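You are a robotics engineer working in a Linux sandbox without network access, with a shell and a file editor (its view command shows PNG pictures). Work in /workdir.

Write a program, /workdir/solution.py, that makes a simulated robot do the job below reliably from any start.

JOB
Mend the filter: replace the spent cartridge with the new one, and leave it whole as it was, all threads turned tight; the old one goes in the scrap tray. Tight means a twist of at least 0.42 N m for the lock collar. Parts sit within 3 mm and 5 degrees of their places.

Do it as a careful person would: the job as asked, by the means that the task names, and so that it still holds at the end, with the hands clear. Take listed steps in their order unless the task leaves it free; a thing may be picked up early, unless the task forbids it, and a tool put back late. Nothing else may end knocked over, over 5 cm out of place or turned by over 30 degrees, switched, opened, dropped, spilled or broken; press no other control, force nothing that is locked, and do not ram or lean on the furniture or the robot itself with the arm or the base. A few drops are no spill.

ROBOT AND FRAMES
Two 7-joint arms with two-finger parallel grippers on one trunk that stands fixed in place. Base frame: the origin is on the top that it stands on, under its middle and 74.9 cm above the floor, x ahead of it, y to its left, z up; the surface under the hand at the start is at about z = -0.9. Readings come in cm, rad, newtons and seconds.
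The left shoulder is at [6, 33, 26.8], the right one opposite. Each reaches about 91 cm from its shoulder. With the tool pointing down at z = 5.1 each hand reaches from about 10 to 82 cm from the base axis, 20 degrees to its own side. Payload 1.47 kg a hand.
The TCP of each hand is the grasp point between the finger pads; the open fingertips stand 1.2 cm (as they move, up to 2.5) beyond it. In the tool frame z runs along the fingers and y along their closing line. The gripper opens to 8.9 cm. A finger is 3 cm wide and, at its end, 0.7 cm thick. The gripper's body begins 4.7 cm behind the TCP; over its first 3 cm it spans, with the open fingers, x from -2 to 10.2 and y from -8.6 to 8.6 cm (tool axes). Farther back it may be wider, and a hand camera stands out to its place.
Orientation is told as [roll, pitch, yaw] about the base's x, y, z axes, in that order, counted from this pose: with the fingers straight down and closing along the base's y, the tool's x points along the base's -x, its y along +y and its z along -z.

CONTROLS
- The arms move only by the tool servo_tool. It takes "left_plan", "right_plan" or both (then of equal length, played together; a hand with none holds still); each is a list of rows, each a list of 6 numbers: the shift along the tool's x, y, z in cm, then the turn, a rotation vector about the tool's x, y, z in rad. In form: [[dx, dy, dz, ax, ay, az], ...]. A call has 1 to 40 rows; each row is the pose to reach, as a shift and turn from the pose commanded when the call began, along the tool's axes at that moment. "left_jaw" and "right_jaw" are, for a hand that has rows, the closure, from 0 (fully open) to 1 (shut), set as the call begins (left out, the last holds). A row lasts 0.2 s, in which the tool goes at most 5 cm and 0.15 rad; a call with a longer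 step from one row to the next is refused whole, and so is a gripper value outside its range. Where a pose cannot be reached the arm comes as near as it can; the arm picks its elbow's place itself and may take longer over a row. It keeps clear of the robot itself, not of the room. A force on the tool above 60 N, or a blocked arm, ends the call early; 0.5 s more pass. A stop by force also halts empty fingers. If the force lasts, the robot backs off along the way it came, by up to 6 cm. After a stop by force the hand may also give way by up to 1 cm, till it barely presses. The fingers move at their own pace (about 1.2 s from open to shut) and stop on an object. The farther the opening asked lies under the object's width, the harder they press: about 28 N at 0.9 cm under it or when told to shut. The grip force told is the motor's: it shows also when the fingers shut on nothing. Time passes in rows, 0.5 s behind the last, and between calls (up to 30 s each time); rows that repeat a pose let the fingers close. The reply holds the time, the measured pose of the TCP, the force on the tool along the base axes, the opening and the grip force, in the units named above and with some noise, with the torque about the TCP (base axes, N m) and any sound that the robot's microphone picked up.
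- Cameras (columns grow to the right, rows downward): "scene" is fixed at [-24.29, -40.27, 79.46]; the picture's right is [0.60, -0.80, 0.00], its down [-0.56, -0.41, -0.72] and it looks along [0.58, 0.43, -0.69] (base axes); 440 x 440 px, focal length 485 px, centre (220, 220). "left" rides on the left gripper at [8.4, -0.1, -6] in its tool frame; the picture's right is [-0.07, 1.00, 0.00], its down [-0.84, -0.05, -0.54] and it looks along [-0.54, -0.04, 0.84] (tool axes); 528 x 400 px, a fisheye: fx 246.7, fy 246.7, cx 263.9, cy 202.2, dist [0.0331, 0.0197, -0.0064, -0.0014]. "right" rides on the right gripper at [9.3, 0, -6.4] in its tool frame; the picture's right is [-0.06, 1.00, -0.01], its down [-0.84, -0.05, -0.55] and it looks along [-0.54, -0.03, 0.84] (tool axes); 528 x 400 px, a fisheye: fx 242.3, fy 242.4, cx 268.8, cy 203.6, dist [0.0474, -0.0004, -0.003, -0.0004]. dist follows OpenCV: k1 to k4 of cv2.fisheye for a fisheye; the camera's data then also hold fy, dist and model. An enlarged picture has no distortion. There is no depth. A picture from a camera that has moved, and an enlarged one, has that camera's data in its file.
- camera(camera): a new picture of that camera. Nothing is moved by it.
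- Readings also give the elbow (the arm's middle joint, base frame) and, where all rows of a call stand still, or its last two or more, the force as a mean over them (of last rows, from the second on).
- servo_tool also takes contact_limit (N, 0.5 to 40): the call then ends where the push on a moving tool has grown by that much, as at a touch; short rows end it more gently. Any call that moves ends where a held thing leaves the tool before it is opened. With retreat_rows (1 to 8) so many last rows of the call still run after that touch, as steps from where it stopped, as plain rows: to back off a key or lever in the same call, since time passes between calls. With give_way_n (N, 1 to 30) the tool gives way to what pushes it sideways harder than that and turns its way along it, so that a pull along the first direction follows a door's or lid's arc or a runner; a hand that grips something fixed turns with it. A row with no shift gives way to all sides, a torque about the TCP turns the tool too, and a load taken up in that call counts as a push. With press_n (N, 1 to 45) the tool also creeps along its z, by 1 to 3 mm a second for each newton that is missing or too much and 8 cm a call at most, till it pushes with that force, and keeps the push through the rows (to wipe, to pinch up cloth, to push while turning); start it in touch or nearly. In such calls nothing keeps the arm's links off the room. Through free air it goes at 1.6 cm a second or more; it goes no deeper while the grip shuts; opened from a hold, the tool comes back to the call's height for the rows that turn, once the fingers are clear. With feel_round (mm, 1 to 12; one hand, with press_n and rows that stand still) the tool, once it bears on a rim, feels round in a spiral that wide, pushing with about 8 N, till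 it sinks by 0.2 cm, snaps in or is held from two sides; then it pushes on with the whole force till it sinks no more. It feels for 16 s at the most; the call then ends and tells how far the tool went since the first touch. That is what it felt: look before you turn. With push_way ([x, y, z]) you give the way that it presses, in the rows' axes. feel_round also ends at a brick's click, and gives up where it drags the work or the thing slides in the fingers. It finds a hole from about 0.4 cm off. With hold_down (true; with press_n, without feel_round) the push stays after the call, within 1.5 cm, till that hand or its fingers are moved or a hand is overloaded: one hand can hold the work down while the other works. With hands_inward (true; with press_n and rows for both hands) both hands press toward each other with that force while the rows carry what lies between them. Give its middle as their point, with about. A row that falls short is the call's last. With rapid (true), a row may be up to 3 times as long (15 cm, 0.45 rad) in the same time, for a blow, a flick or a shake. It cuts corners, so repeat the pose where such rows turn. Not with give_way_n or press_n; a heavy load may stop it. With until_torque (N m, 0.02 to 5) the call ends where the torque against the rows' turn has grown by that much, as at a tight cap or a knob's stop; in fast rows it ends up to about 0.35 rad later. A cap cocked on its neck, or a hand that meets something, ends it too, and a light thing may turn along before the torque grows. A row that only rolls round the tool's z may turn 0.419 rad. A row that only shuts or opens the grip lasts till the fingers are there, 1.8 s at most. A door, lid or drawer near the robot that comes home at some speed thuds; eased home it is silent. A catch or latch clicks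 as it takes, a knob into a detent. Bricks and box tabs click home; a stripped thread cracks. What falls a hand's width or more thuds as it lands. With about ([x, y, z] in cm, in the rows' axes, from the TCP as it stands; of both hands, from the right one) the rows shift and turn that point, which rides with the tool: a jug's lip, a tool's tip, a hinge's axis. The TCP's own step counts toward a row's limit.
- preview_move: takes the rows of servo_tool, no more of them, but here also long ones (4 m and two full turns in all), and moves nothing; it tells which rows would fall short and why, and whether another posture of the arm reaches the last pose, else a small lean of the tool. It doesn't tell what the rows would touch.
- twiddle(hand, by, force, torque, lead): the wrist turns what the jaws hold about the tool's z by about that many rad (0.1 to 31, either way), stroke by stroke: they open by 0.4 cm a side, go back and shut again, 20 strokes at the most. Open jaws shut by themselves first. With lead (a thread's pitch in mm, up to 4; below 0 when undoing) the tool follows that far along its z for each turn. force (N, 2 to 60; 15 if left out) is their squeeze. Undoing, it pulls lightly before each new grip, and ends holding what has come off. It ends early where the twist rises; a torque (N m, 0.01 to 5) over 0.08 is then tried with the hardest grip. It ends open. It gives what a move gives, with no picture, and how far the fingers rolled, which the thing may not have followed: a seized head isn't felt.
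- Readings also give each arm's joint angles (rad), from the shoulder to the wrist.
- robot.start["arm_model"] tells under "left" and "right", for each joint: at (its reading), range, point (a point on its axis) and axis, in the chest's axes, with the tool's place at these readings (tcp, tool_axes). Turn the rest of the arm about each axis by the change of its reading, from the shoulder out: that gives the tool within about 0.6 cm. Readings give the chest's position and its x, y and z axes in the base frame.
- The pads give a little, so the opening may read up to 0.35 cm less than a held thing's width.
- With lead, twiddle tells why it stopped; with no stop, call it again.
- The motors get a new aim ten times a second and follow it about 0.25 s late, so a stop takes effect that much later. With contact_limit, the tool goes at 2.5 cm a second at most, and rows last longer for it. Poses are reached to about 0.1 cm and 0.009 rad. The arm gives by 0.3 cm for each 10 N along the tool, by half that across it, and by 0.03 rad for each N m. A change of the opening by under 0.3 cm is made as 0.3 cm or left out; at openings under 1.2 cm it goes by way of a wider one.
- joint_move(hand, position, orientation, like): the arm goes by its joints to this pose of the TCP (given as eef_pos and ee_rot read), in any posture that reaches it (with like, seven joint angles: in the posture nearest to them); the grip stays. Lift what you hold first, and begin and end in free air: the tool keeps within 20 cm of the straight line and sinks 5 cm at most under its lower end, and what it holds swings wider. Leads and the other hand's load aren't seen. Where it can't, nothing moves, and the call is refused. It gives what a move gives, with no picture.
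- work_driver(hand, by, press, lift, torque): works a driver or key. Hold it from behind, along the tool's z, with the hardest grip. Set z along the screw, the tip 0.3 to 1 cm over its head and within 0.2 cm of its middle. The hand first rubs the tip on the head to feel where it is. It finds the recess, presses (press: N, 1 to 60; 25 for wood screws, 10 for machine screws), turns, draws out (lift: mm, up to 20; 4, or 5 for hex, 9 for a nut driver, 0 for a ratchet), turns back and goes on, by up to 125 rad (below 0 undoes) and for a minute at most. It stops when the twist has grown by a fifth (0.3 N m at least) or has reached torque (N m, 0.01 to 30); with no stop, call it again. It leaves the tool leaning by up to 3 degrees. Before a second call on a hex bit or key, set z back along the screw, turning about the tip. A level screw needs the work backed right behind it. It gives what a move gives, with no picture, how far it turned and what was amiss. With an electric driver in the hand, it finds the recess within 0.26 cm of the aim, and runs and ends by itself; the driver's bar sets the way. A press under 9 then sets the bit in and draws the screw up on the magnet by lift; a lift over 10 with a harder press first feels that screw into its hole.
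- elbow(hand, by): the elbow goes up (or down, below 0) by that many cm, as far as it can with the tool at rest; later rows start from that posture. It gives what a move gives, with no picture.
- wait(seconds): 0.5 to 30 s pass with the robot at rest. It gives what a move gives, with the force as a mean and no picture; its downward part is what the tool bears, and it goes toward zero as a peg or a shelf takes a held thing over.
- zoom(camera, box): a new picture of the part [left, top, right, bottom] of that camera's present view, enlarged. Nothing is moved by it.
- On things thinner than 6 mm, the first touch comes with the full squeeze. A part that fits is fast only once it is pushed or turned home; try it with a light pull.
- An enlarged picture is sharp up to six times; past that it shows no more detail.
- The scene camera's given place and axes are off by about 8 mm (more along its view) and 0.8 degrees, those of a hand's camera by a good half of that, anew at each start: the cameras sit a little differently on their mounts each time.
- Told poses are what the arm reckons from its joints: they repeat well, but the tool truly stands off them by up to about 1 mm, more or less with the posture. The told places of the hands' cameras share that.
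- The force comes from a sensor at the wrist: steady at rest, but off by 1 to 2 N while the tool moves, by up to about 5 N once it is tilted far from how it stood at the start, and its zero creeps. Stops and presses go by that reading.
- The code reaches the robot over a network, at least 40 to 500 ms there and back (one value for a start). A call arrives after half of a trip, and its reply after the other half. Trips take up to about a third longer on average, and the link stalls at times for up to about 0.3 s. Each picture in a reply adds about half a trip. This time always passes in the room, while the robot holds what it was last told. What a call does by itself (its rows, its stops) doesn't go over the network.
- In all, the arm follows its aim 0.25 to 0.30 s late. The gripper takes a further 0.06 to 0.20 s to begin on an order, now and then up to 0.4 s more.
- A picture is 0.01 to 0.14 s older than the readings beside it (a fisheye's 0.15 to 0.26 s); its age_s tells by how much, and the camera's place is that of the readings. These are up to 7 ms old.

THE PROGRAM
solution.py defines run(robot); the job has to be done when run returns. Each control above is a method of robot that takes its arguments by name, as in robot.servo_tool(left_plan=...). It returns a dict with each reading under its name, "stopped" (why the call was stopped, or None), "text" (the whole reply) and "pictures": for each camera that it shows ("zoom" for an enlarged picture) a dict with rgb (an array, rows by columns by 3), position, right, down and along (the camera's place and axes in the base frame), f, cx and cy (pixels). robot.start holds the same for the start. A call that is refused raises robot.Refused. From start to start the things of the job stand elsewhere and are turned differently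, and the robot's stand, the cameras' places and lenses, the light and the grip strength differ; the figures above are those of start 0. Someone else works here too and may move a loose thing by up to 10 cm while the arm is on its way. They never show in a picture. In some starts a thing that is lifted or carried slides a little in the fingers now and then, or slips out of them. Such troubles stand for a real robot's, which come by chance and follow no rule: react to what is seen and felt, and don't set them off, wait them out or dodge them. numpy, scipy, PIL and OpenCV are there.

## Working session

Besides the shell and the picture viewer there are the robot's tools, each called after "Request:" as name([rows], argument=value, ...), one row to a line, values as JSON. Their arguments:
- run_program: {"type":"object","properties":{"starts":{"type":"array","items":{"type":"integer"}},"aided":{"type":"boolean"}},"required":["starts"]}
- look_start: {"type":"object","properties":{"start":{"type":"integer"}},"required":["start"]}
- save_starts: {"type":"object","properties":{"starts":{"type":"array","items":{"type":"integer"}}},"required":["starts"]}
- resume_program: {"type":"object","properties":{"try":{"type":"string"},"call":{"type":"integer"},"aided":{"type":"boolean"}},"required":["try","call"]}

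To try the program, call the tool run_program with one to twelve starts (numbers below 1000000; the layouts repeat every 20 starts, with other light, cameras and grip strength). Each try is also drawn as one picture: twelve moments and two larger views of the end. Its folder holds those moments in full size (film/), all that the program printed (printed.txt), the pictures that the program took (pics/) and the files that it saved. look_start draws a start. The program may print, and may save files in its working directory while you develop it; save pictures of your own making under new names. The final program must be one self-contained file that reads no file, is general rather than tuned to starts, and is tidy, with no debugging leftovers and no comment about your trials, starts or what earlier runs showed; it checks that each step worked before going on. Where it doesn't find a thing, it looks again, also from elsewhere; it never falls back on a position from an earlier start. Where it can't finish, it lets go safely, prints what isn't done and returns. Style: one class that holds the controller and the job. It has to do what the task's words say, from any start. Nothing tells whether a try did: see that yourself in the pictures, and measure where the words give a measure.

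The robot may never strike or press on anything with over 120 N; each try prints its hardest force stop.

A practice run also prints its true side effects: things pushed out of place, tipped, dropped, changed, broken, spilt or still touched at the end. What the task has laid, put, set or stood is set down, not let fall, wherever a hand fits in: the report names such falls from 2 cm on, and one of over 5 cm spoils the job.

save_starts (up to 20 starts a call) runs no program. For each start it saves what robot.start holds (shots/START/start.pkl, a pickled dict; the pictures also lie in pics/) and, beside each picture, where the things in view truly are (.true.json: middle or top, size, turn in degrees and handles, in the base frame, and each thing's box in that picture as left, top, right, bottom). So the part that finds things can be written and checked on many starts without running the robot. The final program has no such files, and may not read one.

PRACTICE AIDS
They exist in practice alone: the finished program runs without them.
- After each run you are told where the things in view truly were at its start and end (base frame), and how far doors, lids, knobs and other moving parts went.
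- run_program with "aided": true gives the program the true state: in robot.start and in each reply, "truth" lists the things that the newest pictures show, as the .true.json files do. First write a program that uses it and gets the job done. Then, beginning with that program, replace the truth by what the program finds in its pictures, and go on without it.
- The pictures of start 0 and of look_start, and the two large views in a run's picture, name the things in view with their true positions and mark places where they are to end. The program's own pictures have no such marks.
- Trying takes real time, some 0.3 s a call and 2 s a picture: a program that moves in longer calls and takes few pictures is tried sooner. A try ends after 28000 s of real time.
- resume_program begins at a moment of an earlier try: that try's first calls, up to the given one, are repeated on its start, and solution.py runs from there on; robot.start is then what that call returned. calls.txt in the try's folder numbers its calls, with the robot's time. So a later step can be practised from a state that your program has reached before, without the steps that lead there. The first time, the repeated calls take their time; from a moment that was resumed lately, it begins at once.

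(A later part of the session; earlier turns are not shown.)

```bash
cd /workdir && sed -n '244,300p' runs/047_start224/calls.txt | awk '{printf "%s:%s ", $1,$2}'; echo; awk '/== 2 put/,0' runs/048_start224/log.txt | cut -c1-220 | head -150
```

```text
244:478.2 245:480.3 246:484.4 247:485.9 248:488.4 249:489.3 250:493.2 251:494.1 252:502.4 253:503.3 254:507.9 255:512.6 256:514.2 257:516.2 258:517.5 259:519.5 260:522.9 261:523.8 262:528.7 263:534.8 264:535.9 265:537.2 266:538.6 267:539.9 268:541.2 269:543.5 270:545.8 271:547.1 272:548.2 273:549.5 274:550.8 275:552.1 276:553.5 277:555.5 278:557.8 279:559.1 280:560.2 281:561.5 282:562.8 283:564.0 284:565.5 285:567.5 286:569.8 287:571.1 288:572.2 289:573.5 290:574.8 291:576.1 292:577.4 293:579.5 294:581.7 295:583.0 296:584.1 297:585.4 298:586.7 299:588.0 300:589.3 
[273 484] == 2 put the bowl back call 272
[275 487]   fit bowl 48 0.37 [ 18.22 -11.52  -0.45] [0.   0.   1.03]
[279 495]    gripped [ 18.17 -11.54   6.84] F [ 0.  -0.1 -0.1] gap 4.55 24.0 REL (array([0.12, 0.  , 0.01]), 0)
[280 498]       T filter bowl [18.2, -11.5, 7.3] tilt 0 [2.0, 12.5]
[280 498]       T lock collar [18.2, -11.5, 1.9] tilt 0 [0.9, 3.0]
[282 499]    carry [ 18.23 -11.5    9.29] F [ 0.  -0.1 -0.9] gap 4.55 24.7 REL (array([ 0.07, -0.02, -0.04]), 0)
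[283 503]       T filter bowl [28.5, -1.0, 22.6] tilt 0 [17.3, 27.8]
[283 503]       T lock collar [28.5, -1.0, 17.2] tilt 0 [16.2, 18.3]
[284 503]    carried [28.56 -1.05 24.56] F [-0.1 -0.1 -1. ] gap 4.55 24.0 REL (array([ 0.11,  0.03, -0.07]), 0)
[286 513]       T filter bowl [28.6, -1.0, 10.2] tilt 0 [4.9, 15.5]
[286 513]       T lock collar [28.6, -1.1, 5.6] tilt 0 [4.6, 6.7]
[286 513]   short [28.53 -1.06 11.94  2.76  0.  ] [28.6  -1.02 12.21  2.76 -0.  ] stopped in row 40 (right hand): TOUCH
[287 513]    lowered [28.6  -1.02 12.21] F [ 0.  -0.1  0.4] gap 4.55 24.2 REL (array([ 0.04,  0.02, -0.02]), 0)
[287 513]   left 0.0
[289 519]   pressed 6 [ 0.12  0.04  0.02  0.   -0.  ] [-0.4  0.2  5.1]
[290 524]       T filter bowl [28.5, -1.2, 10.3] tilt 2 [4.9, 15.7]
[290 524]   pressed 2 [-0.05 -0.15  0.12 -0.01  0.02] [-0.8 -1.   1. ]
[291 524]    seated [28.48 -1.2  12.33] F [-0.8 -1.   1. ] gap 4.55 24.1 REL (array([ 0.06, -0.06, -0.  ]), 2)
[292 525]       T filter bowl [28.6, -1.1, 10.2] tilt 0 [4.9, 15.5]
[297 534]   short [28.57 -1.07 14.39  2.76  0.  ] [28.57 -0.97 17.91  2.76  0.  ] stopped in row 14 (right hand): TOUCH
[298 535]   top 0.02
[298 535] == 1 screw the lock collar tight call 297
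[298 535] sweep [20. 66.]
[305 554]   idle [0.02 0.06 0.02 0.01 0.01]
[306 556]   stroke 0.0 0.01 [0.3 0.4 0.4] 6.12
[307 558]      0.8 0.02
[313 566]   idle [ 0.01  0.02  0.04  0.03 -0.01]
[314 568]   stroke 0.8 0.01 [0.  0.5 0.1] 6.09
[315 570]      1.6 0.05
[321 578]   idle [ 0.03  0.03  0.07  0.02 -0.  ]
[322 580]   stroke 1.6 0.02 [0.2 0.6 0.3] 6.09
[323 582]      2.4 0.06
[329 590]   idle [ 0.04  0.04  0.02  0.03 -0.  ]
[330 592]   stroke 2.4 0.05 [0.3 0.4 0.1] 6.05
[331 594]      3.2 0.0
[337 602]   idle [0.07 0.04 0.04 0.06 0.04]
[338 604]   stroke 3.2 0.01 [0.1 0.2 0.2] 6.05
[339 606]      4.0 0.02
[345 614]   idle [0.04 0.07 0.03 0.04 0.01]
[346 616]   stroke 4.0 0.02 [0.  0.3 0.4] 6.05
[347 618]      4.8 0.0
[353 626]   idle [0.04 0.08 0.06 0.04 0.01]
[354 628]   stroke 4.8 0.02 [-1.4  2.3  0.1] 6.09
[355 630]      5.6 -0.02
[361 638]   idle [ 0.03  0.06 -0.04  0.02  0.04]
[362 640]   stroke 5.6 0.0 [-0.1  0.3  0.3] 6.09
[363 642]      6.4 0.01
[369 650]   idle [ 0.02  0.03  0.04  0.04 -0.01]
[370 652]   stroke 6.4 -0.01 [ 0.3 -0.1  0.4] 6.09
[371 654]      7.2 -0.04
[377 662]   idle [0.06 0.01 0.05 0.   0.01]
[378 664]   stroke 7.2 0.01 [0.1 0.3 0.1] 6.09
[379 666]      8.0 -0.03
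[385 674]   idle [ 0.03  0.03  0.04  0.06 -0.  ]
[386 676]   stroke 8.0 0.02 [0.  0.3 0.1] 6.12
[387 678]      8.8 -0.02
[393 686]   idle [0.03 0.05 0.04 0.02 0.  ]
[394 688]   stroke 8.8 0.01 [-0.1  0.   0.3] 6.12
[395 691]      9.6 0.06
[401 698]   idle [ 0.07 -0.    0.03 -0.01 -0.  ]
[402 700]   stroke 9.6 0.02 [0.1 0.4 0.3] 6.12
[403 703]      10.4 -0.05
[409 710]   idle [ 0.03  0.03  0.02  0.01 -0.05]
[410 712]   stroke 10.4 0.01 [0.  0.5 0.4] 6.12
[411 715]      11.2 0.02
[417 722]   idle [ 0.04  0.03  0.01 -0.03  0.  ]
[418 724]   stroke 11.2 0.0 [ 1.4 -2.1  0.9] 6.12
[419 726]      12.0 0.04
[425 734]   idle [0.02 0.01 0.01 0.02 0.02]
[426 736]   stroke 12.0 0.02 [-0.1  0.4  0.2] 6.12
[427 740]      12.8 0.04
[433 748]   idle [0.02 0.02 0.02 0.01 0.02]
[434 750]   stroke 12.8 0.0 [-0.1  0.3  0.5] 6.16
[435 752]      13.6 0.07
[441 760]   idle [0.01 0.03 0.01 0.   0.02]
[442 762]   stroke 13.6 -0.01 [0.2 0.2 0.4] 6.16
[443 764]      14.4 0.02
[449 771]   idle [0.01 0.04 0.05 0.03 0.04]
[450 774]   stroke 14.4 0.01 [0.2 0.2 0.3] 6.16
[451 776]      15.2 0.09
[457 783]   idle [0.03 0.06 0.04 0.02 0.04]
[458 785]   stroke 15.2 0.05 [-0.1  0.2  0.2] 6.16
[459 786]      15.3 0.04
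[460 788]      15.36 0.07
[461 789]      15.42 0.08
[462 790]      15.48 0.04
[463 791]      15.54 0.08
[464 792]      15.6 0.04
[465 793]      15.66 0.03
[466 794]      15.72 0.04
[467 795]      15.78 0.07
[468 796]      15.84 -0.06
[469 797]      15.9 -0.02
[470 798]      15.96 0.01
[471 800]      16.0 0.08
[477 807]   idle [0.04 0.07 0.06 0.05 0.04]
[478 809]   stroke 16.0 0.01 [0.1 0.4 0.3] 6.16
[479 810]      16.06 0.08
[480 812]      16.12 0.1
[481 813]      16.18 0.63
[482 814]      16.2 0.72
[483 815]      16.22 0.83
[483 815]   tight 16.22 0.83 [-0.6  0.2  0.3]
```

```bash
cd /workdir && awk '{d=$2-p; p=$2; if($1>243) printf "%d:%.1f ", $1,d}' runs/047_start224/calls.txt; echo; awk '/== 8 /,/== 7 /' runs/048_start224/log.txt | cut -c1-200
```

```text
244:0.1 245:2.1 246:4.1 247:1.5 248:2.5 249:0.9 250:3.9 251:0.9 252:8.3 253:0.9 254:4.6 255:4.7 256:1.6 257:2.0 258:1.3 259:2.0 260:3.4 261:0.9 262:4.9 263:6.1 264:1.1 265:1.3 266:1.4 267:1.3 268:1.3 269:2.3 270:2.3 271:1.3 272:1.1 273:1.3 274:1.3 275:1.3 276:1.4 277:2.0 278:2.3 279:1.3 280:1.1 281:1.3 282:1.3 283:1.2 284:1.5 285:2.0 286:2.3 287:1.3 288:1.1 289:1.3 290:1.3 291:1.3 292:1.3 293:2.1 294:2.2 295:1.3 296:1.1 297:1.3 298:1.3 299:1.3 300:1.3 301:2.1 302:2.2 303:1.3 304:1.1 305:1.3 306:1.3 307:1.3 308:1.3 309:1.5 310:2.3 311:1.3 312:1.1 313:1.3 314:1.3 315:1.3 316:1.4 317:2.1 318:2.2 319:1.1 320:1.1 321:1.4 322:1.3 323:1.3 324:1.3 325:2.2 326:2.3 327:1.3 328:1.1 329:1.3 330:1.3 331:1.3 332:1.3 333:2.0 334:2.3 335:1.3 336:1.1 337:1.3 338:1.3 339:1.3 340:1.3 341:2.1 342:2.3 343:1.2 344:1.1 345:1.4 346:1.3 347:1.3 348:1.3 349:2.1 350:2.3 351:1.3 352:1.1 353:1.3 354:1.3 355:1.3 356:1.3 357:2.4 358:2.3 359:1.3 360:1.1 361:1.3 362:1.3 363:1.3 364:1.3 365:2.0 366:2.3 367:1.3 368:1.1 369:1.3 370:1.3 371:1.3 372:1.3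 373:2.0 374:2.3 375:1.3 376:1.1 377:1.3 378:1.3 379:1.3 380:1.3 381:2.0 382:2.3 383:1.3 384:1.1 385:1.3 386:1.3 387:1.3 388:1.3 389:2.0 390:2.3 391:1.3 392:1.1 393:1.3 394:1.3 395:1.3 396:1.3 397:2.0 398:2.4 399:1.2 400:1.1 401:1.3 402:1.3 403:1.3 404:1.3 405:2.1 406:2.2 407:1.3 408:1.1 409:1.3 410:1.3 411:1.3 412:1.3 413:2.1 414:2.5 415:2.1 416:1.1 417:1.3 418:1.3 419:1.3 420:1.3 421:2.0 422:1.2 423:1.1 424:1.1 425:1.1 426:1.1 427:1.1 428:1.1 429:1.1 430:1.1 431:1.1 432:1.1 433:1.1 434:1.1 435:1.3 436:1.1 437:1.3 438:1.3 439:1.3 440:1.3 441:2.0 442:1.1 443:1.1 444:1.1 445:1.1 446:1.1 447:1.1 448:1.1 449:1.1 450:1.0 451:1.2 452:1.1 453:1.1 454:1.1 455:1.0 456:1.3 457:1.1 458:1.3 459:1.3 460:1.3 461:1.3 462:2.1 463:1.0 464:1.2 465:1.0 466:1.1 467:1.1 468:1.1 469:1.1 470:1.1 471:1.1 472:1.1 473:1.1 474:1.1 475:1.1 476:1.1 477:1.3 478:1.1 479:1.3 480:1.3 481:1.3 482:1.3 483:2.0 484:1.1 485:1.1 486:1.1 487:1.1 488:1.1 489:1.1 490:1.1 491:1.1 492:1.1 493:1.1 494:1.1 495:1.1 496:1.1 497:1.1 498:1.2 499:1.1 500:1.3 501:1.3 502:1.3 503:1.3 504:2.1 505:1.1 506:1.1 507:1.1 508:1.1 509:1.0 510:1.1 511:1.1 512:1.2 513:1.1 514:1.0 515:1.1 516:1.1 517:1.1 518:1.1 519:1.3 520:1.1 521:1.3 522:1.3 523:1.3 524:1.3 525:2.1 526:1.0 527:1.1 528:1.1 529:1.1 530:1.1 531:1.1 532:1.1 533:1.1 534:1.1 535:1.1 536:1.1 537:1.1 538:1.1 539:1.1 540:1.3 541:1.1 542:1.3 543:1.3 544:1.3 545:1.3 546:2.0 547:1.1 548:1.1 549:1.1 550:1.1 551:1.1 552:1.1 553:1.1 554:1.1 555:1.1 556:1.1 557:1.1 558:1.1 559:1.1 560:1.1 561:1.2 562:1.2 563:1.2 564:1.5 565:1.3 566:1.3 567:2.0 568:1.1 569:1.1 570:1.1 571:1.1 572:1.1 573:1.1 574:1.1 575:1.1 576:1.1 577:1.1 578:1.1 579:1.1 580:1.1 581:1.1 582:1.3 583:1.1 584:1.3 585:1.3 586:1.3 587:1.3 588:2.0 589:1.2 590:1.1 591:1.1 592:1.1 593:1.1 594:1.1 595:1.1 596:1.1 597:1.1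 598:1.1 599:1.0 600:1.2 601:1.0 602:1.1 603:1.3 604:1.1 605:1.3 606:1.3 607:1.3 608:1.3 609:2.1 610:1.1 611:1.1 612:1.1 613:1.1 614:1.0 615:1.1 616:1.1 617:1.1 618:1.1 619:1.1 620:1.1 621:1.1 622:1.1 623:1.1 624:1.5 625:1.1 626:1.3 627:1.3 628:1.3 629:1.3 630:2.0 631:1.1 632:1.1 633:1.1 634:1.1 635:1.1 636:1.1 637:1.1 638:1.1 639:1.1 640:1.1 641:1.1 642:1.1 643:1.1 644:1.1 645:1.3 646:1.0 647:1.3 648:1.3 649:1.3 650:1.3 651:2.1 652:1.1 653:1.1 654:1.0 655:1.1 656:1.1 657:1.1 658:1.1 659:1.1 660:1.1 661:1.1 662:1.1 663:1.1 664:1.1 665:1.1 666:1.3 667:1.1 668:1.3 669:1.3 670:1.3 671:1.3 672:2.0 673:1.1 674:1.1 675:1.1 676:1.1 677:1.1 678:1.1 679:1.1 680:1.1 681:1.1 682:1.1 683:1.1 684:1.1 685:1.1 686:1.1 687:1.3 688:1.1 689:1.2 690:1.3 691:1.3 692:1.3 693:2.1 694:1.1 695:1.1 696:1.1 697:1.1 698:1.1 699:1.1 700:1.0 701:1.2 702:1.0 703:1.1 704:1.1 705:1.1 706:1.1 707:1.1 708:1.3 709:1.1 710:1.3 711:1.3 712:1.3 713:1.3 714:2.0 715:1.1 716:1.1 717:1.1 718:1.3 719:1.1 720:1.1 721:1.1 722:1.1 723:1.1 724:1.1 725:1.1 726:1.1 727:1.1 728:1.1 729:1.3 730:1.1 731:1.3 732:1.3 733:1.3 734:1.2 735:2.1 736:1.1 737:1.2 738:1.1 739:1.1 740:1.1 741:1.1 742:1.1 743:1.1 744:1.1 745:1.1 746:1.1 747:1.1 748:1.1 749:1.1 750:1.3 751:1.1 752:1.3 753:1.3 754:1.3 755:1.3 756:2.0 757:1.1 758:1.1 759:1.1 760:1.1 761:1.1 762:1.1 763:1.1 764:1.1 765:1.1 766:1.1 767:1.1 768:1.0 769:1.1 770:1.1 771:1.3 772:1.1 773:1.3 774:1.3 775:1.3 776:1.3 777:2.1 778:1.1 779:1.1 780:1.1 781:1.1 782:1.1 783:1.1 784:1.0 785:1.2 786:1.0 787:1.1 788:1.1 789:1.1 790:1.1 791:1.1 792:1.3 793:1.1 794:1.3 795:1.3 796:1.3 797:1.3 798:2.0 799:1.1 800:1.1 801:1.1 802:1.1 803:1.1 804:1.1 805:1.1 806:1.1 807:1.1 808:1.1 809:1.1 810:1.1 811:1.0 812:1.2 813:1.3 814:1.0 815:1.3 816:1.3 817:1.3 818:1.3 819:2.1 820:1.1 821:1.1 822:1.0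 823:1.1 824:1.1 825:1.1 826:1.1 827:1.1 828:1.1 829:1.1 830:1.1 831:1.1 832:1.1 833:1.1 834:1.3 835:1.1 836:1.3 837:1.3 838:1.3 839:1.4 840:2.0 841:1.1 842:1.1 843:1.1 844:1.1 845:1.1 846:1.1 847:1.1 848:1.1 849:1.1 850:1.1 851:1.1 852:1.1 853:1.1 854:1.1 855:1.3 856:1.1 857:1.3 858:1.3 859:1.3 860:1.2 861:2.1 862:1.1 863:1.1 864:1.1 865:1.1 866:1.1 867:1.0 868:1.1 869:1.1 870:1.1 871:1.1 872:1.1 873:1.1 874:1.1 875:1.1 876:1.3 877:1.3 878:2.1 879:1.3 880:6.3 881:2.1 882:2.3 883:1.7 884:1.1 885:1.7 886:2.3 887:2.1 888:2.3 889:1.7 890:1.0 891:1.3 892:2.3 893:2.1 894:2.3 895:1.7 896:1.1 897:1.5 898:2.0 899:3.0 900:1.3 901:4.1 902:1.5 903:5.1 904:0.9 905:1.7 906:0.9 907:8.9 908:0.9 909:4.7 910:4.7 911:1.4 912:2.1 913:1.3 914:1.9 915:3.5 916:0.9 917:4.1 918:6.1 919:1.1 920:1.3 921:1.3 922:1.3 923:1.3 924:2.0 925:2.3 926:1.3 927:1.1 928:1.3 929:1.3 930:1.3 931:1.3 932:2.1 933:2.3 934:1.1 935:1.0 936:1.3 937:1.3 938:1.3 939:1.3 940:2.1 941:2.3 942:1.3 943:1.1 944:1.3 945:1.3 946:1.2 947:1.3 948:2.1 949:2.3 950:1.7 951:1.1 952:1.3 953:1.3 954:1.3 955:1.3 956:2.0 957:3.5 958:1.3 959:1.1 960:1.3 961:1.3 962:1.3 963:1.3 964:2.0 965:2.3 966:1.3 967:1.1 968:1.3 969:1.3 970:1.3 971:1.3 972:2.1 973:2.6 974:1.3 975:1.1 976:1.3 977:1.3 978:1.3 979:1.3 980:2.1 981:2.3 982:1.3 983:1.1 984:1.2 985:1.3 986:1.3 987:1.3 988:2.1 989:2.3 990:1.3 991:1.1 992:1.3 993:1.4 994:1.3 995:1.3 996:2.0 997:2.3 998:1.3 999:1.1 1000:1.3 1001:1.3 1002:1.3 1003:1.3 1004:2.1 1005:2.2 1006:1.3 1007:1.1 1008:1.3 1009:1.3 1010:1.3 1011:1.3 1012:2.0 1013:2.3 1014:1.3 1015:1.1 1016:1.3 1017:1.3 1018:1.3 1019:1.3 1020:2.0 1021:2.3 1022:1.3 1023:1.1 1024:1.3 1025:1.3 1026:1.3 1027:1.3 1028:2.1 1029:2.2 1030:1.3 1031:1.1 1032:1.3 1033:1.3 1034:1.3 1035:1.3 1036:2.0 1037:2.4 1038:1.3 1039:1.0 1040:1.3 1041:1.3 1042:1.3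 1043:1.3 1044:2.1 1045:2.3 1046:1.2 1047:1.2 1048:1.2 1049:1.3 1050:1.3 1051:1.3 1052:2.1 1053:2.3 1054:1.3 1055:1.0 1056:1.3 1057:1.3 1058:1.3 1059:1.3 1060:2.1 1061:2.3 1062:1.3 1063:1.1 1064:1.3 1065:1.3 1066:1.3 1067:1.3 1068:2.0 1069:2.3 1070:1.3 1071:1.1 1072:1.3 1073:1.3 1074:1.3 1075:1.3 1076:2.0 1077:1.1 1078:1.1 1079:1.1 1080:1.1 1081:1.1 1082:1.1 1083:1.1 1084:1.1 1085:1.1 1086:1.1 1087:1.1 1088:1.0 1089:1.1 1090:1.2 1091:1.0 1092:1.3 1093:1.3 1094:1.3 1095:1.3 1096:2.1 1097:1.1 1098:1.1 1099:1.1 1100:1.1 1101:1.0 1102:1.1 1103:1.1 1104:1.1 1105:1.3 1106:2.1 1107:0.9 1108:2.1 
[32 53] == 8 unscrew the lock collar call 31
[32 53] sweep [20. 66.]
[33 56]   elbow -19.91 [ -6.71 -43.49  51.59] [ 0.66 -0.76 -0.11  2.23 -0.08  1.67 -2.33] [-0.03  0.01  0.02] None
[39 77]   pull 11.5 0.03 [-0.  0.] [ 1.3 -2.7  0.7] [ 0.61  0.78  0.53  1.62 -0.36  1.69  0.13]
[45 88]   pull 12.3 0.01 [ 0.01 -0.02] [-0.1  0.   0.1] [ 0.6   0.78  0.54  1.62 -0.37  1.7   0.13]
[51 98]   pull 12.5 -0.0 [ 0.01 -0.02] [ 0.2 -0.2  0.3] [ 0.59  0.79  0.55  1.61 -0.37  1.7   0.14]
[57 109]   pull 11.2 0.03 [ 0.01 -0.02] [ 1.6 -2.6  0.3] [ 0.6   0.78  0.54  1.62 -0.36  1.7   0.12]
[63 120]   pull 8.5 -0.01 [ 0.02 -0.05] [2.2 2.8 0.1] [ 0.6   0.79  0.54  1.61 -0.37  1.7   0.13]
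[69 131]   pull 11.5 0.04 [ 0.02 -0.06] [ 1.1  2.6 -0.1] [ 0.59  0.79  0.55  1.61 -0.37  1.71  0.13]
[75 141]   pull 8.5 -0.01 [ 0.02 -0.05] [2.4 2.9 0. ] [ 0.58  0.79  0.56  1.61 -0.38  1.71  0.14]
[81 152]   pull 8.7 0.06 [ 0.02 -0.07] [-1.2  0.9 -0.2] [ 0.59  0.78  0.55  1.62 -0.37  1.7   0.13]
[87 163]   pull 11.9 0.02 [ 0.02 -0.05] [-0.6  0.5 -0.1] [ 0.58  0.79  0.56  1.61 -0.37  1.71  0.14]
[93 174]   pull 9.1 0.04 [ 0.02 -0.05] [ 1.6  2.4 -0.1] [ 0.58  0.79  0.57  1.61 -0.38  1.71  0.14]
[99 184]   pull 12.3 0.01 [ 0.01 -0.04] [ 0.   0.1 -0.2] [ 0.59  0.79  0.55  1.61 -0.37  1.71  0.13]
[105 195]   pull 12.3 0.06 [ 0.01 -0.03] [-0.3 -1.   2.4] [ 0.58  0.79  0.56  1.61 -0.37  1.71  0.13]
[111 206]   pull 12.6 -0.03 [ 0.02 -0.04] [-0.2  0.   0. ] [ 0.57  0.79  0.57  1.62 -0.38  1.71  0.14]
[117 217]   pull 11.5 -0.0 [ 0.01 -0.04] [ 1.3  2.2 -0.1] [ 0.57  0.79  0.58  1.61 -0.38  1.71  0.14]
[123 228]   pull 12.7 0.01 [ 0.02 -0.05] [-0.7  0.5  0. ] [ 0.56  0.79  0.58  1.61 -0.38  1.72  0.15]
[129 238]   pull 12.6 0.04 [ 0.01 -0.02] [-0.2 -0.3  0. ] [ 0.58  0.79  0.56  1.61 -0.37  1.71  0.13]
[132 243]   elbow -7.02 [ 25.5  -22.28  46.61] [0.41 0.68 0.42 1.75 0.09 1.51 0.45] [-0.03  0.01 -0.01] None
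[136 250]   pull 12.5 0.01 [ 0.01 -0.03] [-0.2 -0.1 -0.2] [ 0.63  0.76  0.49  1.62 -0.33  1.7   0.11]
[142 261]   pull 9.6 0.03 [ 0.01 -0.03] [-0.3  0.   0.1] [ 0.64  0.76  0.48  1.62 -0.33  1.7   0.1 ]
[148 272]   pull 8.6 0.02 [ 0.01 -0.04] [-0.6  0.6 -0.1] [ 0.65  0.76  0.47  1.61 -0.32  1.7   0.1 ]
[154 282]   pull 12.2 0.02 [ 0.01 -0.03] [ 0.  -0.1 -0.1] [ 0.65  0.75  0.47  1.62 -0.32  1.7   0.09]
[159 292]       T lock collar [28.6, -1.1, 6.1] tilt 0 [5.0, 7.1]
[160 293]       T lock collar [28.6, -1.1, 5.7] tilt 0 [4.7, 6.7]
[160 293]   pull -0.1 0.39 [ 0.02 -0.04] [-0.1 -0.1 -0.3] [ 0.64  0.76  0.49  1.61 -0.33  1.71  0.1 ]
[162 297] == 7 take the bowl off call 161
```

```bash
cd /workdir && cat > solution.py <<'E'
import numpy as np
def run(robot):
    def show(r):
        for t in r.get("truth") or []:
            if t["name"] in ("filter bowl","lock collar","new cartridge","sediment screen"):
                print({k:v for k,v in t.items() if k not in ("box","handles")})
    print(robot.start["text"][:900])
    r=robot.camera(camera="right"); show(r)
    r=robot.zoom(camera="right", box=[150,0,390,240])
    r=robot.zoom(camera="scene", box=[185,245,275,335]); show(r)
E
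```

```text
(no output)
```

Request:
resume_program(try="047_start224", call=263, aided=true)

```text
start 224: the program ran to its end; ended at 536 s after 3 calls; force stops 0; side effects: the hand isn't clear of sf collar; picture: runs/049_start224/film.png
truly, at the start (base frame, cm): new cartridge middle [30.1, -12.3, 4.1], turned 24.0 degrees; filter bowl middle [28.6, -1.1, 10.2], turned -98.0 degrees; lock collar middle [28.6, -1.1, 4.8], turned -98.0 degrees; scrap top [27.3, 19.9, 0.0], turned -55.0 degrees; leaflet middle [49.2, -15.4, 13.2], turned -110.0 degrees; scrap tray middle [27.3, 19.9, 1.0], turned -55.0 degrees
truly, at the end (base frame, cm): new cartridge middle [28.6, -1.1, 8.2], turned 9.0 degrees; filter bowl middle [28.7, -1.1, 10.2], turned -104.0 degrees; lock collar middle [28.6, -1.1, 4.8], turned 135.0 degrees; spent cartridge middle [27.4, 19.9, 4.5], turned -103.0 degrees; scrap top [27.3, 19.9, 0.0], turned -55.0 degrees; scrap tray middle [27.3, 19.9, 1.0], turned -55.0 degrees; leaflet middle [49.2, -15.4, 13.2], turned -110.0 degrees
t: 534.8
left_eef_pos: [25.87, 60.09, 37.97]
left_ee_rot: [-0.002, 0.002, 1.142]
left_force: [-0.3, 0.3, 0.2]
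left_ft_torque: [-0.05, -0.06, -0.01]
left_finger_gap: 8.89
left_gripper_force: 0.1
left_joint angles: [0.267, -0.764, -0.742, 2.011, -0.49, 1.726, -2.4]
left_elbow: [-9.89, 41.01, 50.6]
right_eef_pos: [29.65, -0.64, 6.31]
right_ee_rot: [-0.007, -0.831, -2.787]
right_force: [0.1, -0.1, -0.1]
right_ft_torque: [0.02, 0.0, -0.01]
right_finger_gap: 8.89
right_gripper_force: 0.1
right_joint angles: [0.578, 0.634, 0.211, 1.754, 0.208, 1.532, 0.356]
right_elbow: [23.41, -20.29, 47.4]
right joints allow a turn about the tool's z of: [2.967, -4.363]
chest position: [-0.0, 0.02, 26.79]
chest axes: [[1.0, 0.0, 0.0], [0.0, 1.0, 0.0], [0.0, 0.0, 1.0]]
{'name': 'new cartridge', 'centre': [28.6, -1.1, 8.2], 'size': [3.8, 3.8, 9.1], 'yaw': 9.0, 'tilt': 0, 'foot_top_z': [3.7, 12.8]}
{'name': 'filter bowl', 'centre': [28.7, -1.1, 10.2], 'size': [5.4, 5.4, 10.5], 'yaw': -104.0, 'tilt': 0, 'foot_top_z': [4.9, 15.5]}
{'name': 'lock collar', 'centre': [28.6, -1.1, 4.8], 'size': [6.2, 6.2, 2.1], 'yaw': 135.0, 'tilt': 0, 'foot_top_z': [3.8, 5.9]}
{'name': 'new cartridge', 'centre': [28.6, -1.1, 8.2], 'size': [3.8, 3.8, 9.1], 'yaw': 9.0, 'tilt': 0, 'foot_top_z': [3.7, 12.8]}
{'name': 'filter bowl', 'centre': [28.7, -1.1, 10.2], 'size': [5.4, 5.4, 10.5], 'yaw': -104.0, 'tilt': 0, 'foot_top_z': [4.9, 15.5]}
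{'name': 'lock collar', 'centre': [28.6, -1.1, 4.8], 'size': [6.2, 6.2, 2.1], 'yaw': 135.0, 'tilt': 0, 'foot_top_z': [3.8, 5.9]}
```

Request:
resume_program(try="047_start224", call=420, aided=true)

```text
start 224: the program ran to its end; ended at 770 s after 3 calls; force stops 0; side effects: the hand isn't clear of sf collar; picture: runs/050_start224/film.png
truly, at the start (base frame, cm): new cartridge middle [30.1, -12.3, 4.1], turned 24.0 degrees; filter bowl middle [28.6, -1.1, 10.2], turned -98.0 degrees; lock collar middle [28.6, -1.1, 4.8], turned -98.0 degrees; scrap top [27.3, 19.9, 0.0], turned -55.0 degrees; leaflet middle [49.2, -15.4, 13.2], turned -110.0 degrees; scrap tray middle [27.3, 19.9, 1.0], turned -55.0 degrees
truly, at the end (base frame, cm): filter bowl middle [28.5, -1.1, 10.2], turned 137.0 degrees; lock collar middle [28.6, -1.1, 4.8], turned -16.0 degrees; spent cartridge middle [27.4, 19.9, 4.5], turned -103.0 degrees; scrap top [27.3, 19.9, 0.0], turned -55.0 degrees; scrap tray middle [27.3, 19.9, 1.0], turned -55.0 degrees; leaflet middle [49.2, -15.4, 13.2], turned -110.0 degrees
t: 769.2
left_eef_pos: [25.87, 60.08, 37.97]
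left_ee_rot: [-0.002, 0.002, 1.142]
left_force: [-0.3, 0.6, 0.2]
left_ft_torque: [-0.1, -0.05, 0.0]
left_finger_gap: 8.89
left_gripper_force: 0.1
left_joint angles: [0.267, -0.764, -0.742, 2.011, -0.49, 1.724, -2.4]
left_elbow: [-9.89, 41.01, 50.6]
right_eef_pos: [28.96, 0.06, 5.61]
right_ee_rot: [0.002, -0.831, -1.988]
right_force: [0.0, 0.1, -0.4]
right_ft_torque: [-0.05, 0.01, 0.01]
right_finger_gap: 7.73
right_gripper_force: 0.1
right_joint angles: [0.757, 0.733, 0.332, 1.621, -0.255, 1.669, 0.044]
right_elbow: [21.71, -15.69, 45.3]
right joints allow a turn about the tool's z of: [3.665, -3.665]
chest position: [-0.0, 0.02, 26.79]
chest axes: [[1.0, 0.0, 0.0], [0.0, 1.0, 0.0], [0.0, 0.0, 1.0]]
{'name': 'filter bowl', 'centre': [28.5, -1.1, 10.2], 'size': [5.4, 5.4, 10.5], 'yaw': 137.0, 'tilt': 0, 'foot_top_z': [4.9, 15.5]}
{'name': 'lock collar', 'centre': [28.6, -1.1, 4.8], 'size': [6.2, 6.2, 2.1], 'yaw': -16.0, 'tilt': 0, 'foot_top_z': [3.8, 5.9]}
{'name': 'filter bowl', 'centre': [28.5, -1.1, 10.2], 'size': [5.4, 5.4, 10.5], 'yaw': 137.0, 'tilt': 0, 'foot_top_z': [4.9, 15.5]}
{'name': 'lock collar', 'centre': [28.6, -1.1, 4.8], 'size': [6.2, 6.2, 2.1], 'yaw': -16.0, 'tilt': 0, 'foot_top_z': [3.8, 5.9]}
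```

Request:
resume_program(try="047_start224", call=251, aided=true)

```text
start 224: the program ran to its end; ended at 495 s after 3 calls; force stops 0; side effects: sf bowl is still touched; picture: runs/051_start224/film.png
truly, at the start (base frame, cm): new cartridge middle [30.1, -12.3, 4.1], turned 24.0 degrees; filter bowl middle [28.6, -1.1, 10.2], turned -98.0 degrees; lock collar middle [28.6, -1.1, 4.8], turned -98.0 degrees; scrap top [27.3, 19.9, 0.0], turned -55.0 degrees; leaflet middle [49.2, -15.4, 13.2], turned -110.0 degrees; scrap tray middle [27.3, 19.9, 1.0], turned -55.0 degrees
truly, at the end (base frame, cm): new cartridge middle [28.6, -1.1, 8.2], turned 21.0 degrees; sediment screen middle [28.5, -1.1, 11.6], turned -107.0 degrees; filter bowl middle [28.4, -1.0, 22.5], turned -98.0 degrees; lock collar middle [28.4, -1.0, 17.1], turned 146.0 degrees; spent cartridge middle [27.4, 19.9, 4.5], turned -103.0 degrees; scrap top [27.3, 19.9, 0.0], turned -55.0 degrees; leaflet middle [49.2, -15.4, 13.2], turned -110.0 degrees; scrap tray middle [27.3, 19.9, 1.0], turned -55.0 degrees
t: 494.1
left_eef_pos: [25.87, 60.08, 37.97]
left_ee_rot: [-0.002, 0.002, 1.142]
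left_force: [-0.1, 0.0, 0.2]
left_mean force: [-0.17, 0.15, 0.21]
left_ft_torque: [0.0, -0.03, -0.01]
left_finger_gap: 8.89
left_gripper_force: 0.0
left_joint angles: [0.267, -0.764, -0.742, 2.011, -0.49, 1.726, -2.4]
left_elbow: [-9.89, 41.0, 50.61]
right_eef_pos: [28.53, -1.05, 24.51]
right_ee_rot: [-0.002, -0.003, -0.387]
right_force: [-0.1, 0.0, -0.7]
right_mean force: [-0.14, -0.09, -0.84]
right_ft_torque: [0.02, -0.01, 0.01]
right_finger_gap: 4.55
right_gripper_force: 25.3
right_joint angles: [0.761, -0.278, 0.18, 2.274, 0.051, 1.143, -1.84]
right_elbow: [3.1, -34.39, 56.4]
right joints allow a turn about the tool's z of: [5.585, -1.222]
chest position: [-0.0, 0.02, 26.79]
chest axes: [[1.0, 0.0, 0.0], [0.0, 1.0, 0.0], [0.0, 0.0, 1.0]]
{'name': 'new cartridge', 'centre': [28.6, -1.1, 8.2], 'size': [3.8, 3.8, 9.1], 'yaw': 21.0, 'tilt': 0, 'foot_top_z': [3.7, 12.8]}
{'name': 'sediment screen', 'centre': [28.5, -1.1, 11.6], 'size': [3.0, 3.0, 3.1], 'yaw': -107.0, 'tilt': 0, 'foot_top_z': [10.1, 13.2]}
{'name': 'filter bowl', 'centre': [28.4, -1.0, 22.5], 'size': [5.4, 5.4, 10.5], 'yaw': -98.0, 'tilt': 0, 'foot_top_z': [17.2, 27.8]}
{'name': 'lock collar', 'centre': [28.4, -1.0, 17.1], 'size': [6.2, 6.2, 2.1], 'yaw': 146.0, 'tilt': 0, 'foot_top_z': [16.1, 18.2]}
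{'name': 'new cartridge', 'centre': [28.6, -1.1, 8.2], 'size': [3.8, 3.8, 9.1], 'yaw': 21.0, 'tilt': 0, 'foot_top_z': [3.7, 12.8]}
{'name': 'sediment screen', 'centre': [28.5, -1.1, 11.6], 'size': [3.0, 3.0, 3.1], 'yaw': -107.0, 'tilt': 0, 'foot_top_z': [10.1, 13.2]}
{'name': 'filter bowl', 'centre': [28.4, -1.0, 22.5], 'size': [5.4, 5.4, 10.5], 'yaw': -98.0, 'tilt': 0, 'foot_top_z': [17.2, 27.8]}
{'name': 'lock collar', 'centre': [28.4, -1.0, 17.1], 'size': [6.2, 6.2, 2.1], 'yaw': 146.0, 'tilt': 0, 'foot_top_z': [16.1, 18.2]}
```

Request:
resume_program(try="047_start224", call=252, aided=true)

```text
start 224: the program ran to its end; ended at 503 s after 3 calls; force stops 0; side effects: sf bowl is still touched; picture: runs/052_start224/film.png
truly, at the start (base frame, cm): new cartridge middle [30.1, -12.3, 4.1], turned 24.0 degrees; filter bowl middle [28.6, -1.1, 10.2], turned -98.0 degrees; lock collar middle [28.6, -1.1, 4.8], turned -98.0 degrees; scrap top [27.3, 19.9, 0.0], turned -55.0 degrees; leaflet middle [49.2, -15.4, 13.2], turned -110.0 degrees; scrap tray middle [27.3, 19.9, 1.0], turned -55.0 degrees
truly, at the end (base frame, cm): filter bowl middle [27.8, -0.8, 10.5], turned -104.0 degrees; lock collar middle [28.5, -1.1, 5.2], turned 134.0 degrees; spent cartridge middle [27.4, 19.9, 4.5], turned -103.0 degrees; scrap top [27.3, 19.9, 0.0], turned -55.0 degrees; scrap tray middle [27.3, 19.9, 1.0], turned -55.0 degrees; leaflet middle [49.2, -15.4, 13.2], turned -110.0 degrees
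t: 502.4
left_eef_pos: [25.87, 60.09, 37.97]
left_ee_rot: [-0.002, 0.002, 1.142]
left_force: [-0.3, 0.1, 0.3]
left_ft_torque: [-0.01, -0.05, -0.01]
left_finger_gap: 8.89
left_gripper_force: 0.1
left_joint angles: [0.267, -0.764, -0.742, 2.011, -0.49, 1.726, -2.4]
left_elbow: [-9.89, 41.01, 50.6]
right_eef_pos: [28.62, -1.1, 12.57]
right_ee_rot: [-0.002, -0.003, -0.387]
right_force: [0.6, -0.1, 0.2]
right_ft_torque: [-0.01, 0.01, 0.01]
right_finger_gap: 4.55
right_gripper_force: 25.4
right_joint angles: [0.754, -0.106, 0.201, 2.478, 0.026, 0.77, -1.817]
right_elbow: [6.71, -30.89, 56.5]
right joints allow a turn about the tool's z of: [4.887, -1.222]
chest position: [-0.0, 0.02, 26.79]
chest axes: [[1.0, 0.0, 0.0], [0.0, 1.0, 0.0], [0.0, 0.0, 1.0]]
stopped in row 38 (right hand): the force on the tool changed by as much as was asked; the commanded pose now lies on the row's line, as far a
{'name': 'new cartridge', 'centre': [28.1, -0.9, 8.4], 'size': [3.8, 3.8, 9.1], 'yaw': 9.0, 'tilt': 7, 'foot_top_z': [3.6, 13.2]}
{'name': 'sediment screen', 'centre': [27.7, -0.8, 11.8], 'size': [3.0, 3.0, 3.1], 'yaw': -137.0, 'tilt': 7, 'foot_top_z': [10.0, 13.6]}
{'name': 'filter bowl', 'centre': [27.8, -0.8, 10.5], 'size': [5.4, 5.4, 10.5], 'yaw': -104.0, 'tilt': 7, 'foot_top_z': [4.9, 16.0]}
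{'name': 'lock collar', 'centre': [28.5, -1.1, 5.2], 'size': [6.2, 6.2, 2.1], 'yaw': 134.0, 'tilt': 8, 'foot_top_z': [3.6, 6.7]}
{'name': 'new cartridge', 'centre': [28.1, -0.9, 8.4], 'size': [3.8, 3.8, 9.1], 'yaw': 9.0, 'tilt': 7, 'foot_top_z': [3.6, 13.2]}
{'name': 'sediment screen', 'centre': [27.7, -0.8, 11.8], 'size': [3.0, 3.0, 3.1], 'yaw': -137.0, 'tilt': 7, 'foot_top_z': [10.0, 13.6]}
{'name': 'filter bowl', 'centre': [27.8, -0.8, 10.5], 'size': [5.4, 5.4, 10.5], 'yaw': -104.0, 'tilt': 7, 'foot_top_z': [4.9, 16.0]}
{'name': 'lock collar', 'centre': [28.5, -1.1, 5.2], 'size': [6.2, 6.2, 2.1], 'yaw': 134.0, 'tilt': 8, 'foot_top_z': [3.6, 6.7]}
```

Request:
resume_program(try="047_start224", call=254, aided=true)

```text
start 224: the program ran to its end; ended at 509 s after 3 calls; force stops 0; side effects: sf bowl is still touched; picture: runs/053_start224/film.png
truly, at the start (base frame, cm): new cartridge middle [30.1, -12.3, 4.1], turned 24.0 degrees; filter bowl middle [28.6, -1.1, 10.2], turned -98.0 degrees; lock collar middle [28.6, -1.1, 4.8], turned -98.0 degrees; scrap top [27.3, 19.9, 0.0], turned -55.0 degrees; leaflet middle [49.2, -15.4, 13.2], turned -110.0 degrees; scrap tray middle [27.3, 19.9, 1.0], turned -55.0 degrees
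truly, at the end (base frame, cm): filter bowl middle [27.9, -0.8, 10.4], turned -104.0 degrees; lock collar middle [28.5, -1.1, 5.2], turned 134.0 degrees; spent cartridge middle [27.4, 19.9, 4.5], turned -103.0 degrees; scrap top [27.3, 19.9, 0.0], turned -55.0 degrees; scrap tray middle [27.3, 19.9, 1.0], turned -55.0 degrees; leaflet middle [49.2, -15.4, 13.2], turned -110.0 degrees
t: 507.9
left_eef_pos: [25.87, 60.09, 37.97]
left_ee_rot: [-0.002, 0.002, 1.142]
left_force: [0.0, 0.0, 0.4]
left_mean force: [-0.16, 0.15, 0.22]
left_ft_torque: [0.0, -0.01, -0.01]
left_finger_gap: 8.89
left_gripper_force: 0.0
left_joint angles: [0.267, -0.764, -0.742, 2.011, -0.49, 1.726, -2.4]
left_elbow: [-9.89, 41.0, 50.61]
right_eef_pos: [28.82, -1.16, 12.47]
right_ee_rot: [-0.005, 0.024, -0.384]
right_force: [1.7, -0.6, 5.2]
right_mean force: [1.32, -0.99, 5.07]
right_ft_torque: [0.03, 0.04, 0.01]
right_finger_gap: 4.55
right_gripper_force: 25.5
right_joint angles: [0.749, -0.096, 0.188, 2.466, 0.058, 0.782, -1.861]
right_elbow: [7.0, -30.69, 56.5]
right joints allow a turn about the tool's z of: [4.887, -1.222]
chest position: [-0.0, 0.02, 26.79]
chest axes: [[1.0, 0.0, 0.0], [0.0, 1.0, 0.0], [0.0, 0.0, 1.0]]
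{'name': 'new cartridge', 'centre': [28.2, -0.9, 8.4], 'size': [3.8, 3.8, 9.1], 'yaw': 9.0, 'tilt': 6, 'foot_top_z': [3.6, 13.2]}
{'name': 'sediment screen', 'centre': [27.9, -0.8, 11.8], 'size': [3.0, 3.0, 3.1], 'yaw': -137.0, 'tilt': 6, 'foot_top_z': [10.0, 13.5]}
{'name': 'filter bowl', 'centre': [27.9, -0.8, 10.4], 'size': [5.4, 5.4, 10.5], 'yaw': -104.0, 'tilt': 6, 'foot_top_z': [4.9, 15.9]}
{'name': 'lock collar', 'centre': [28.5, -1.1, 5.2], 'size': [6.2, 6.2, 2.1], 'yaw': 134.0, 'tilt': 8, 'foot_top_z': [3.6, 6.7]}
{'name': 'new cartridge', 'centre': [28.2, -0.9, 8.4], 'size': [3.8, 3.8, 9.1], 'yaw': 9.0, 'tilt': 6, 'foot_top_z': [3.6, 13.2]}
{'name': 'sediment screen', 'centre': [27.9, -0.8, 11.8], 'size': [3.0, 3.0, 3.1], 'yaw': -137.0, 'tilt': 6, 'foot_top_z': [10.0, 13.5]}
{'name': 'filter bowl', 'centre': [27.9, -0.8, 10.4], 'size': [5.4, 5.4, 10.5], 'yaw': -104.0, 'tilt': 6, 'foot_top_z': [4.9, 15.9]}
{'name': 'lock collar', 'centre': [28.5, -1.1, 5.2], 'size': [6.2, 6.2, 2.1], 'yaw': 134.0, 'tilt': 8, 'foot_top_z': [3.6, 6.7]}
```

Request:
resume_program(try="047_start224", call=255, aided=true)

```text
start 224: the program ran to its end; ended at 513 s after 3 calls; force stops 0; side effects: sf bowl is still touched; picture: runs/054_start224/film.png
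truly, at the start (base frame, cm): new cartridge middle [30.1, -12.3, 4.1], turned 24.0 degrees; filter bowl middle [28.6, -1.1, 10.2], turned -98.0 degrees; lock collar middle [28.6, -1.1, 4.8], turned -98.0 degrees; scrap top [27.3, 19.9, 0.0], turned -55.0 degrees; leaflet middle [49.2, -15.4, 13.2], turned -110.0 degrees; scrap tray middle [27.3, 19.9, 1.0], turned -55.0 degrees
truly, at the end (base frame, cm): filter bowl middle [28.0, -0.9, 10.4], turned -104.0 degrees; lock collar middle [28.5, -1.1, 5.1], turned 135.0 degrees; spent cartridge middle [27.4, 19.9, 4.5], turned -103.0 degrees; scrap top [27.3, 19.9, 0.0], turned -55.0 degrees; leaflet middle [49.2, -15.4, 13.2], turned -110.0 degrees; scrap tray middle [27.3, 19.9, 1.0], turned -55.0 degrees
t: 512.6
left_eef_pos: [25.87, 60.09, 37.97]
left_ee_rot: [-0.002, 0.002, 1.142]
left_force: [0.0, 0.3, 0.1]
left_mean force: [-0.15, 0.16, 0.24]
left_ft_torque: [-0.04, -0.01, -0.01]
left_finger_gap: 8.89
left_gripper_force: 0.0
left_joint angles: [0.267, -0.764, -0.742, 2.011, -0.49, 1.726, -2.4]
left_elbow: [-9.89, 41.0, 50.61]
right_eef_pos: [28.84, -1.25, 12.48]
right_ee_rot: [-0.005, 0.026, -0.384]
right_force: [0.1, -0.5, 2.6]
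right_mean force: [0.73, 0.02, 1.47]
right_ft_torque: [0.04, 0.06, 0.03]
right_finger_gap: 4.55
right_gripper_force: 25.4
right_joint angles: [0.749, -0.098, 0.188, 2.468, 0.059, 0.782, -1.866]
right_elbow: [7.0, -30.69, 56.5]
right joints allow a turn about the tool's z of: [4.887, -1.222]
chest position: [-0.0, 0.02, 26.79]
chest axes: [[1.0, 0.0, 0.0], [0.0, 1.0, 0.0], [0.0, 0.0, 1.0]]
{'name': 'new cartridge', 'centre': [28.3, -1.0, 8.4], 'size': [3.8, 3.8, 9.1], 'yaw': 9.0, 'tilt': 5, 'foot_top_z': [3.6, 13.1]}
{'name': 'sediment screen', 'centre': [27.9, -0.9, 11.8], 'size': [3.0, 3.0, 3.1], 'yaw': -136.0, 'tilt': 5, 'foot_top_z': [10.0, 13.5]}
{'name': 'filter bowl', 'centre': [28.0, -0.9, 10.4], 'size': [5.4, 5.4, 10.5], 'yaw': -104.0, 'tilt': 6, 'foot_top_z': [4.9, 15.9]}
{'name': 'lock collar', 'centre': [28.5, -1.1, 5.1], 'size': [6.2, 6.2, 2.1], 'yaw': 135.0, 'tilt': 6, 'foot_top_z': [3.7, 6.5]}
{'name': 'new cartridge', 'centre': [28.3, -1.0, 8.4], 'size': [3.8, 3.8, 9.1], 'yaw': 9.0, 'tilt': 5, 'foot_top_z': [3.6, 13.1]}
{'name': 'sediment screen', 'centre': [27.9, -0.9, 11.8], 'size': [3.0, 3.0, 3.1], 'yaw': -136.0, 'tilt': 5, 'foot_top_z': [10.0, 13.5]}
{'name': 'filter bowl', 'centre': [28.0, -0.9, 10.4], 'size': [5.4, 5.4, 10.5], 'yaw': -104.0, 'tilt': 6, 'foot_top_z': [4.9, 15.9]}
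{'name': 'lock collar', 'centre': [28.5, -1.1, 5.1], 'size': [6.2, 6.2, 2.1], 'yaw': 135.0, 'tilt': 6, 'foot_top_z': [3.7, 6.5]}
```

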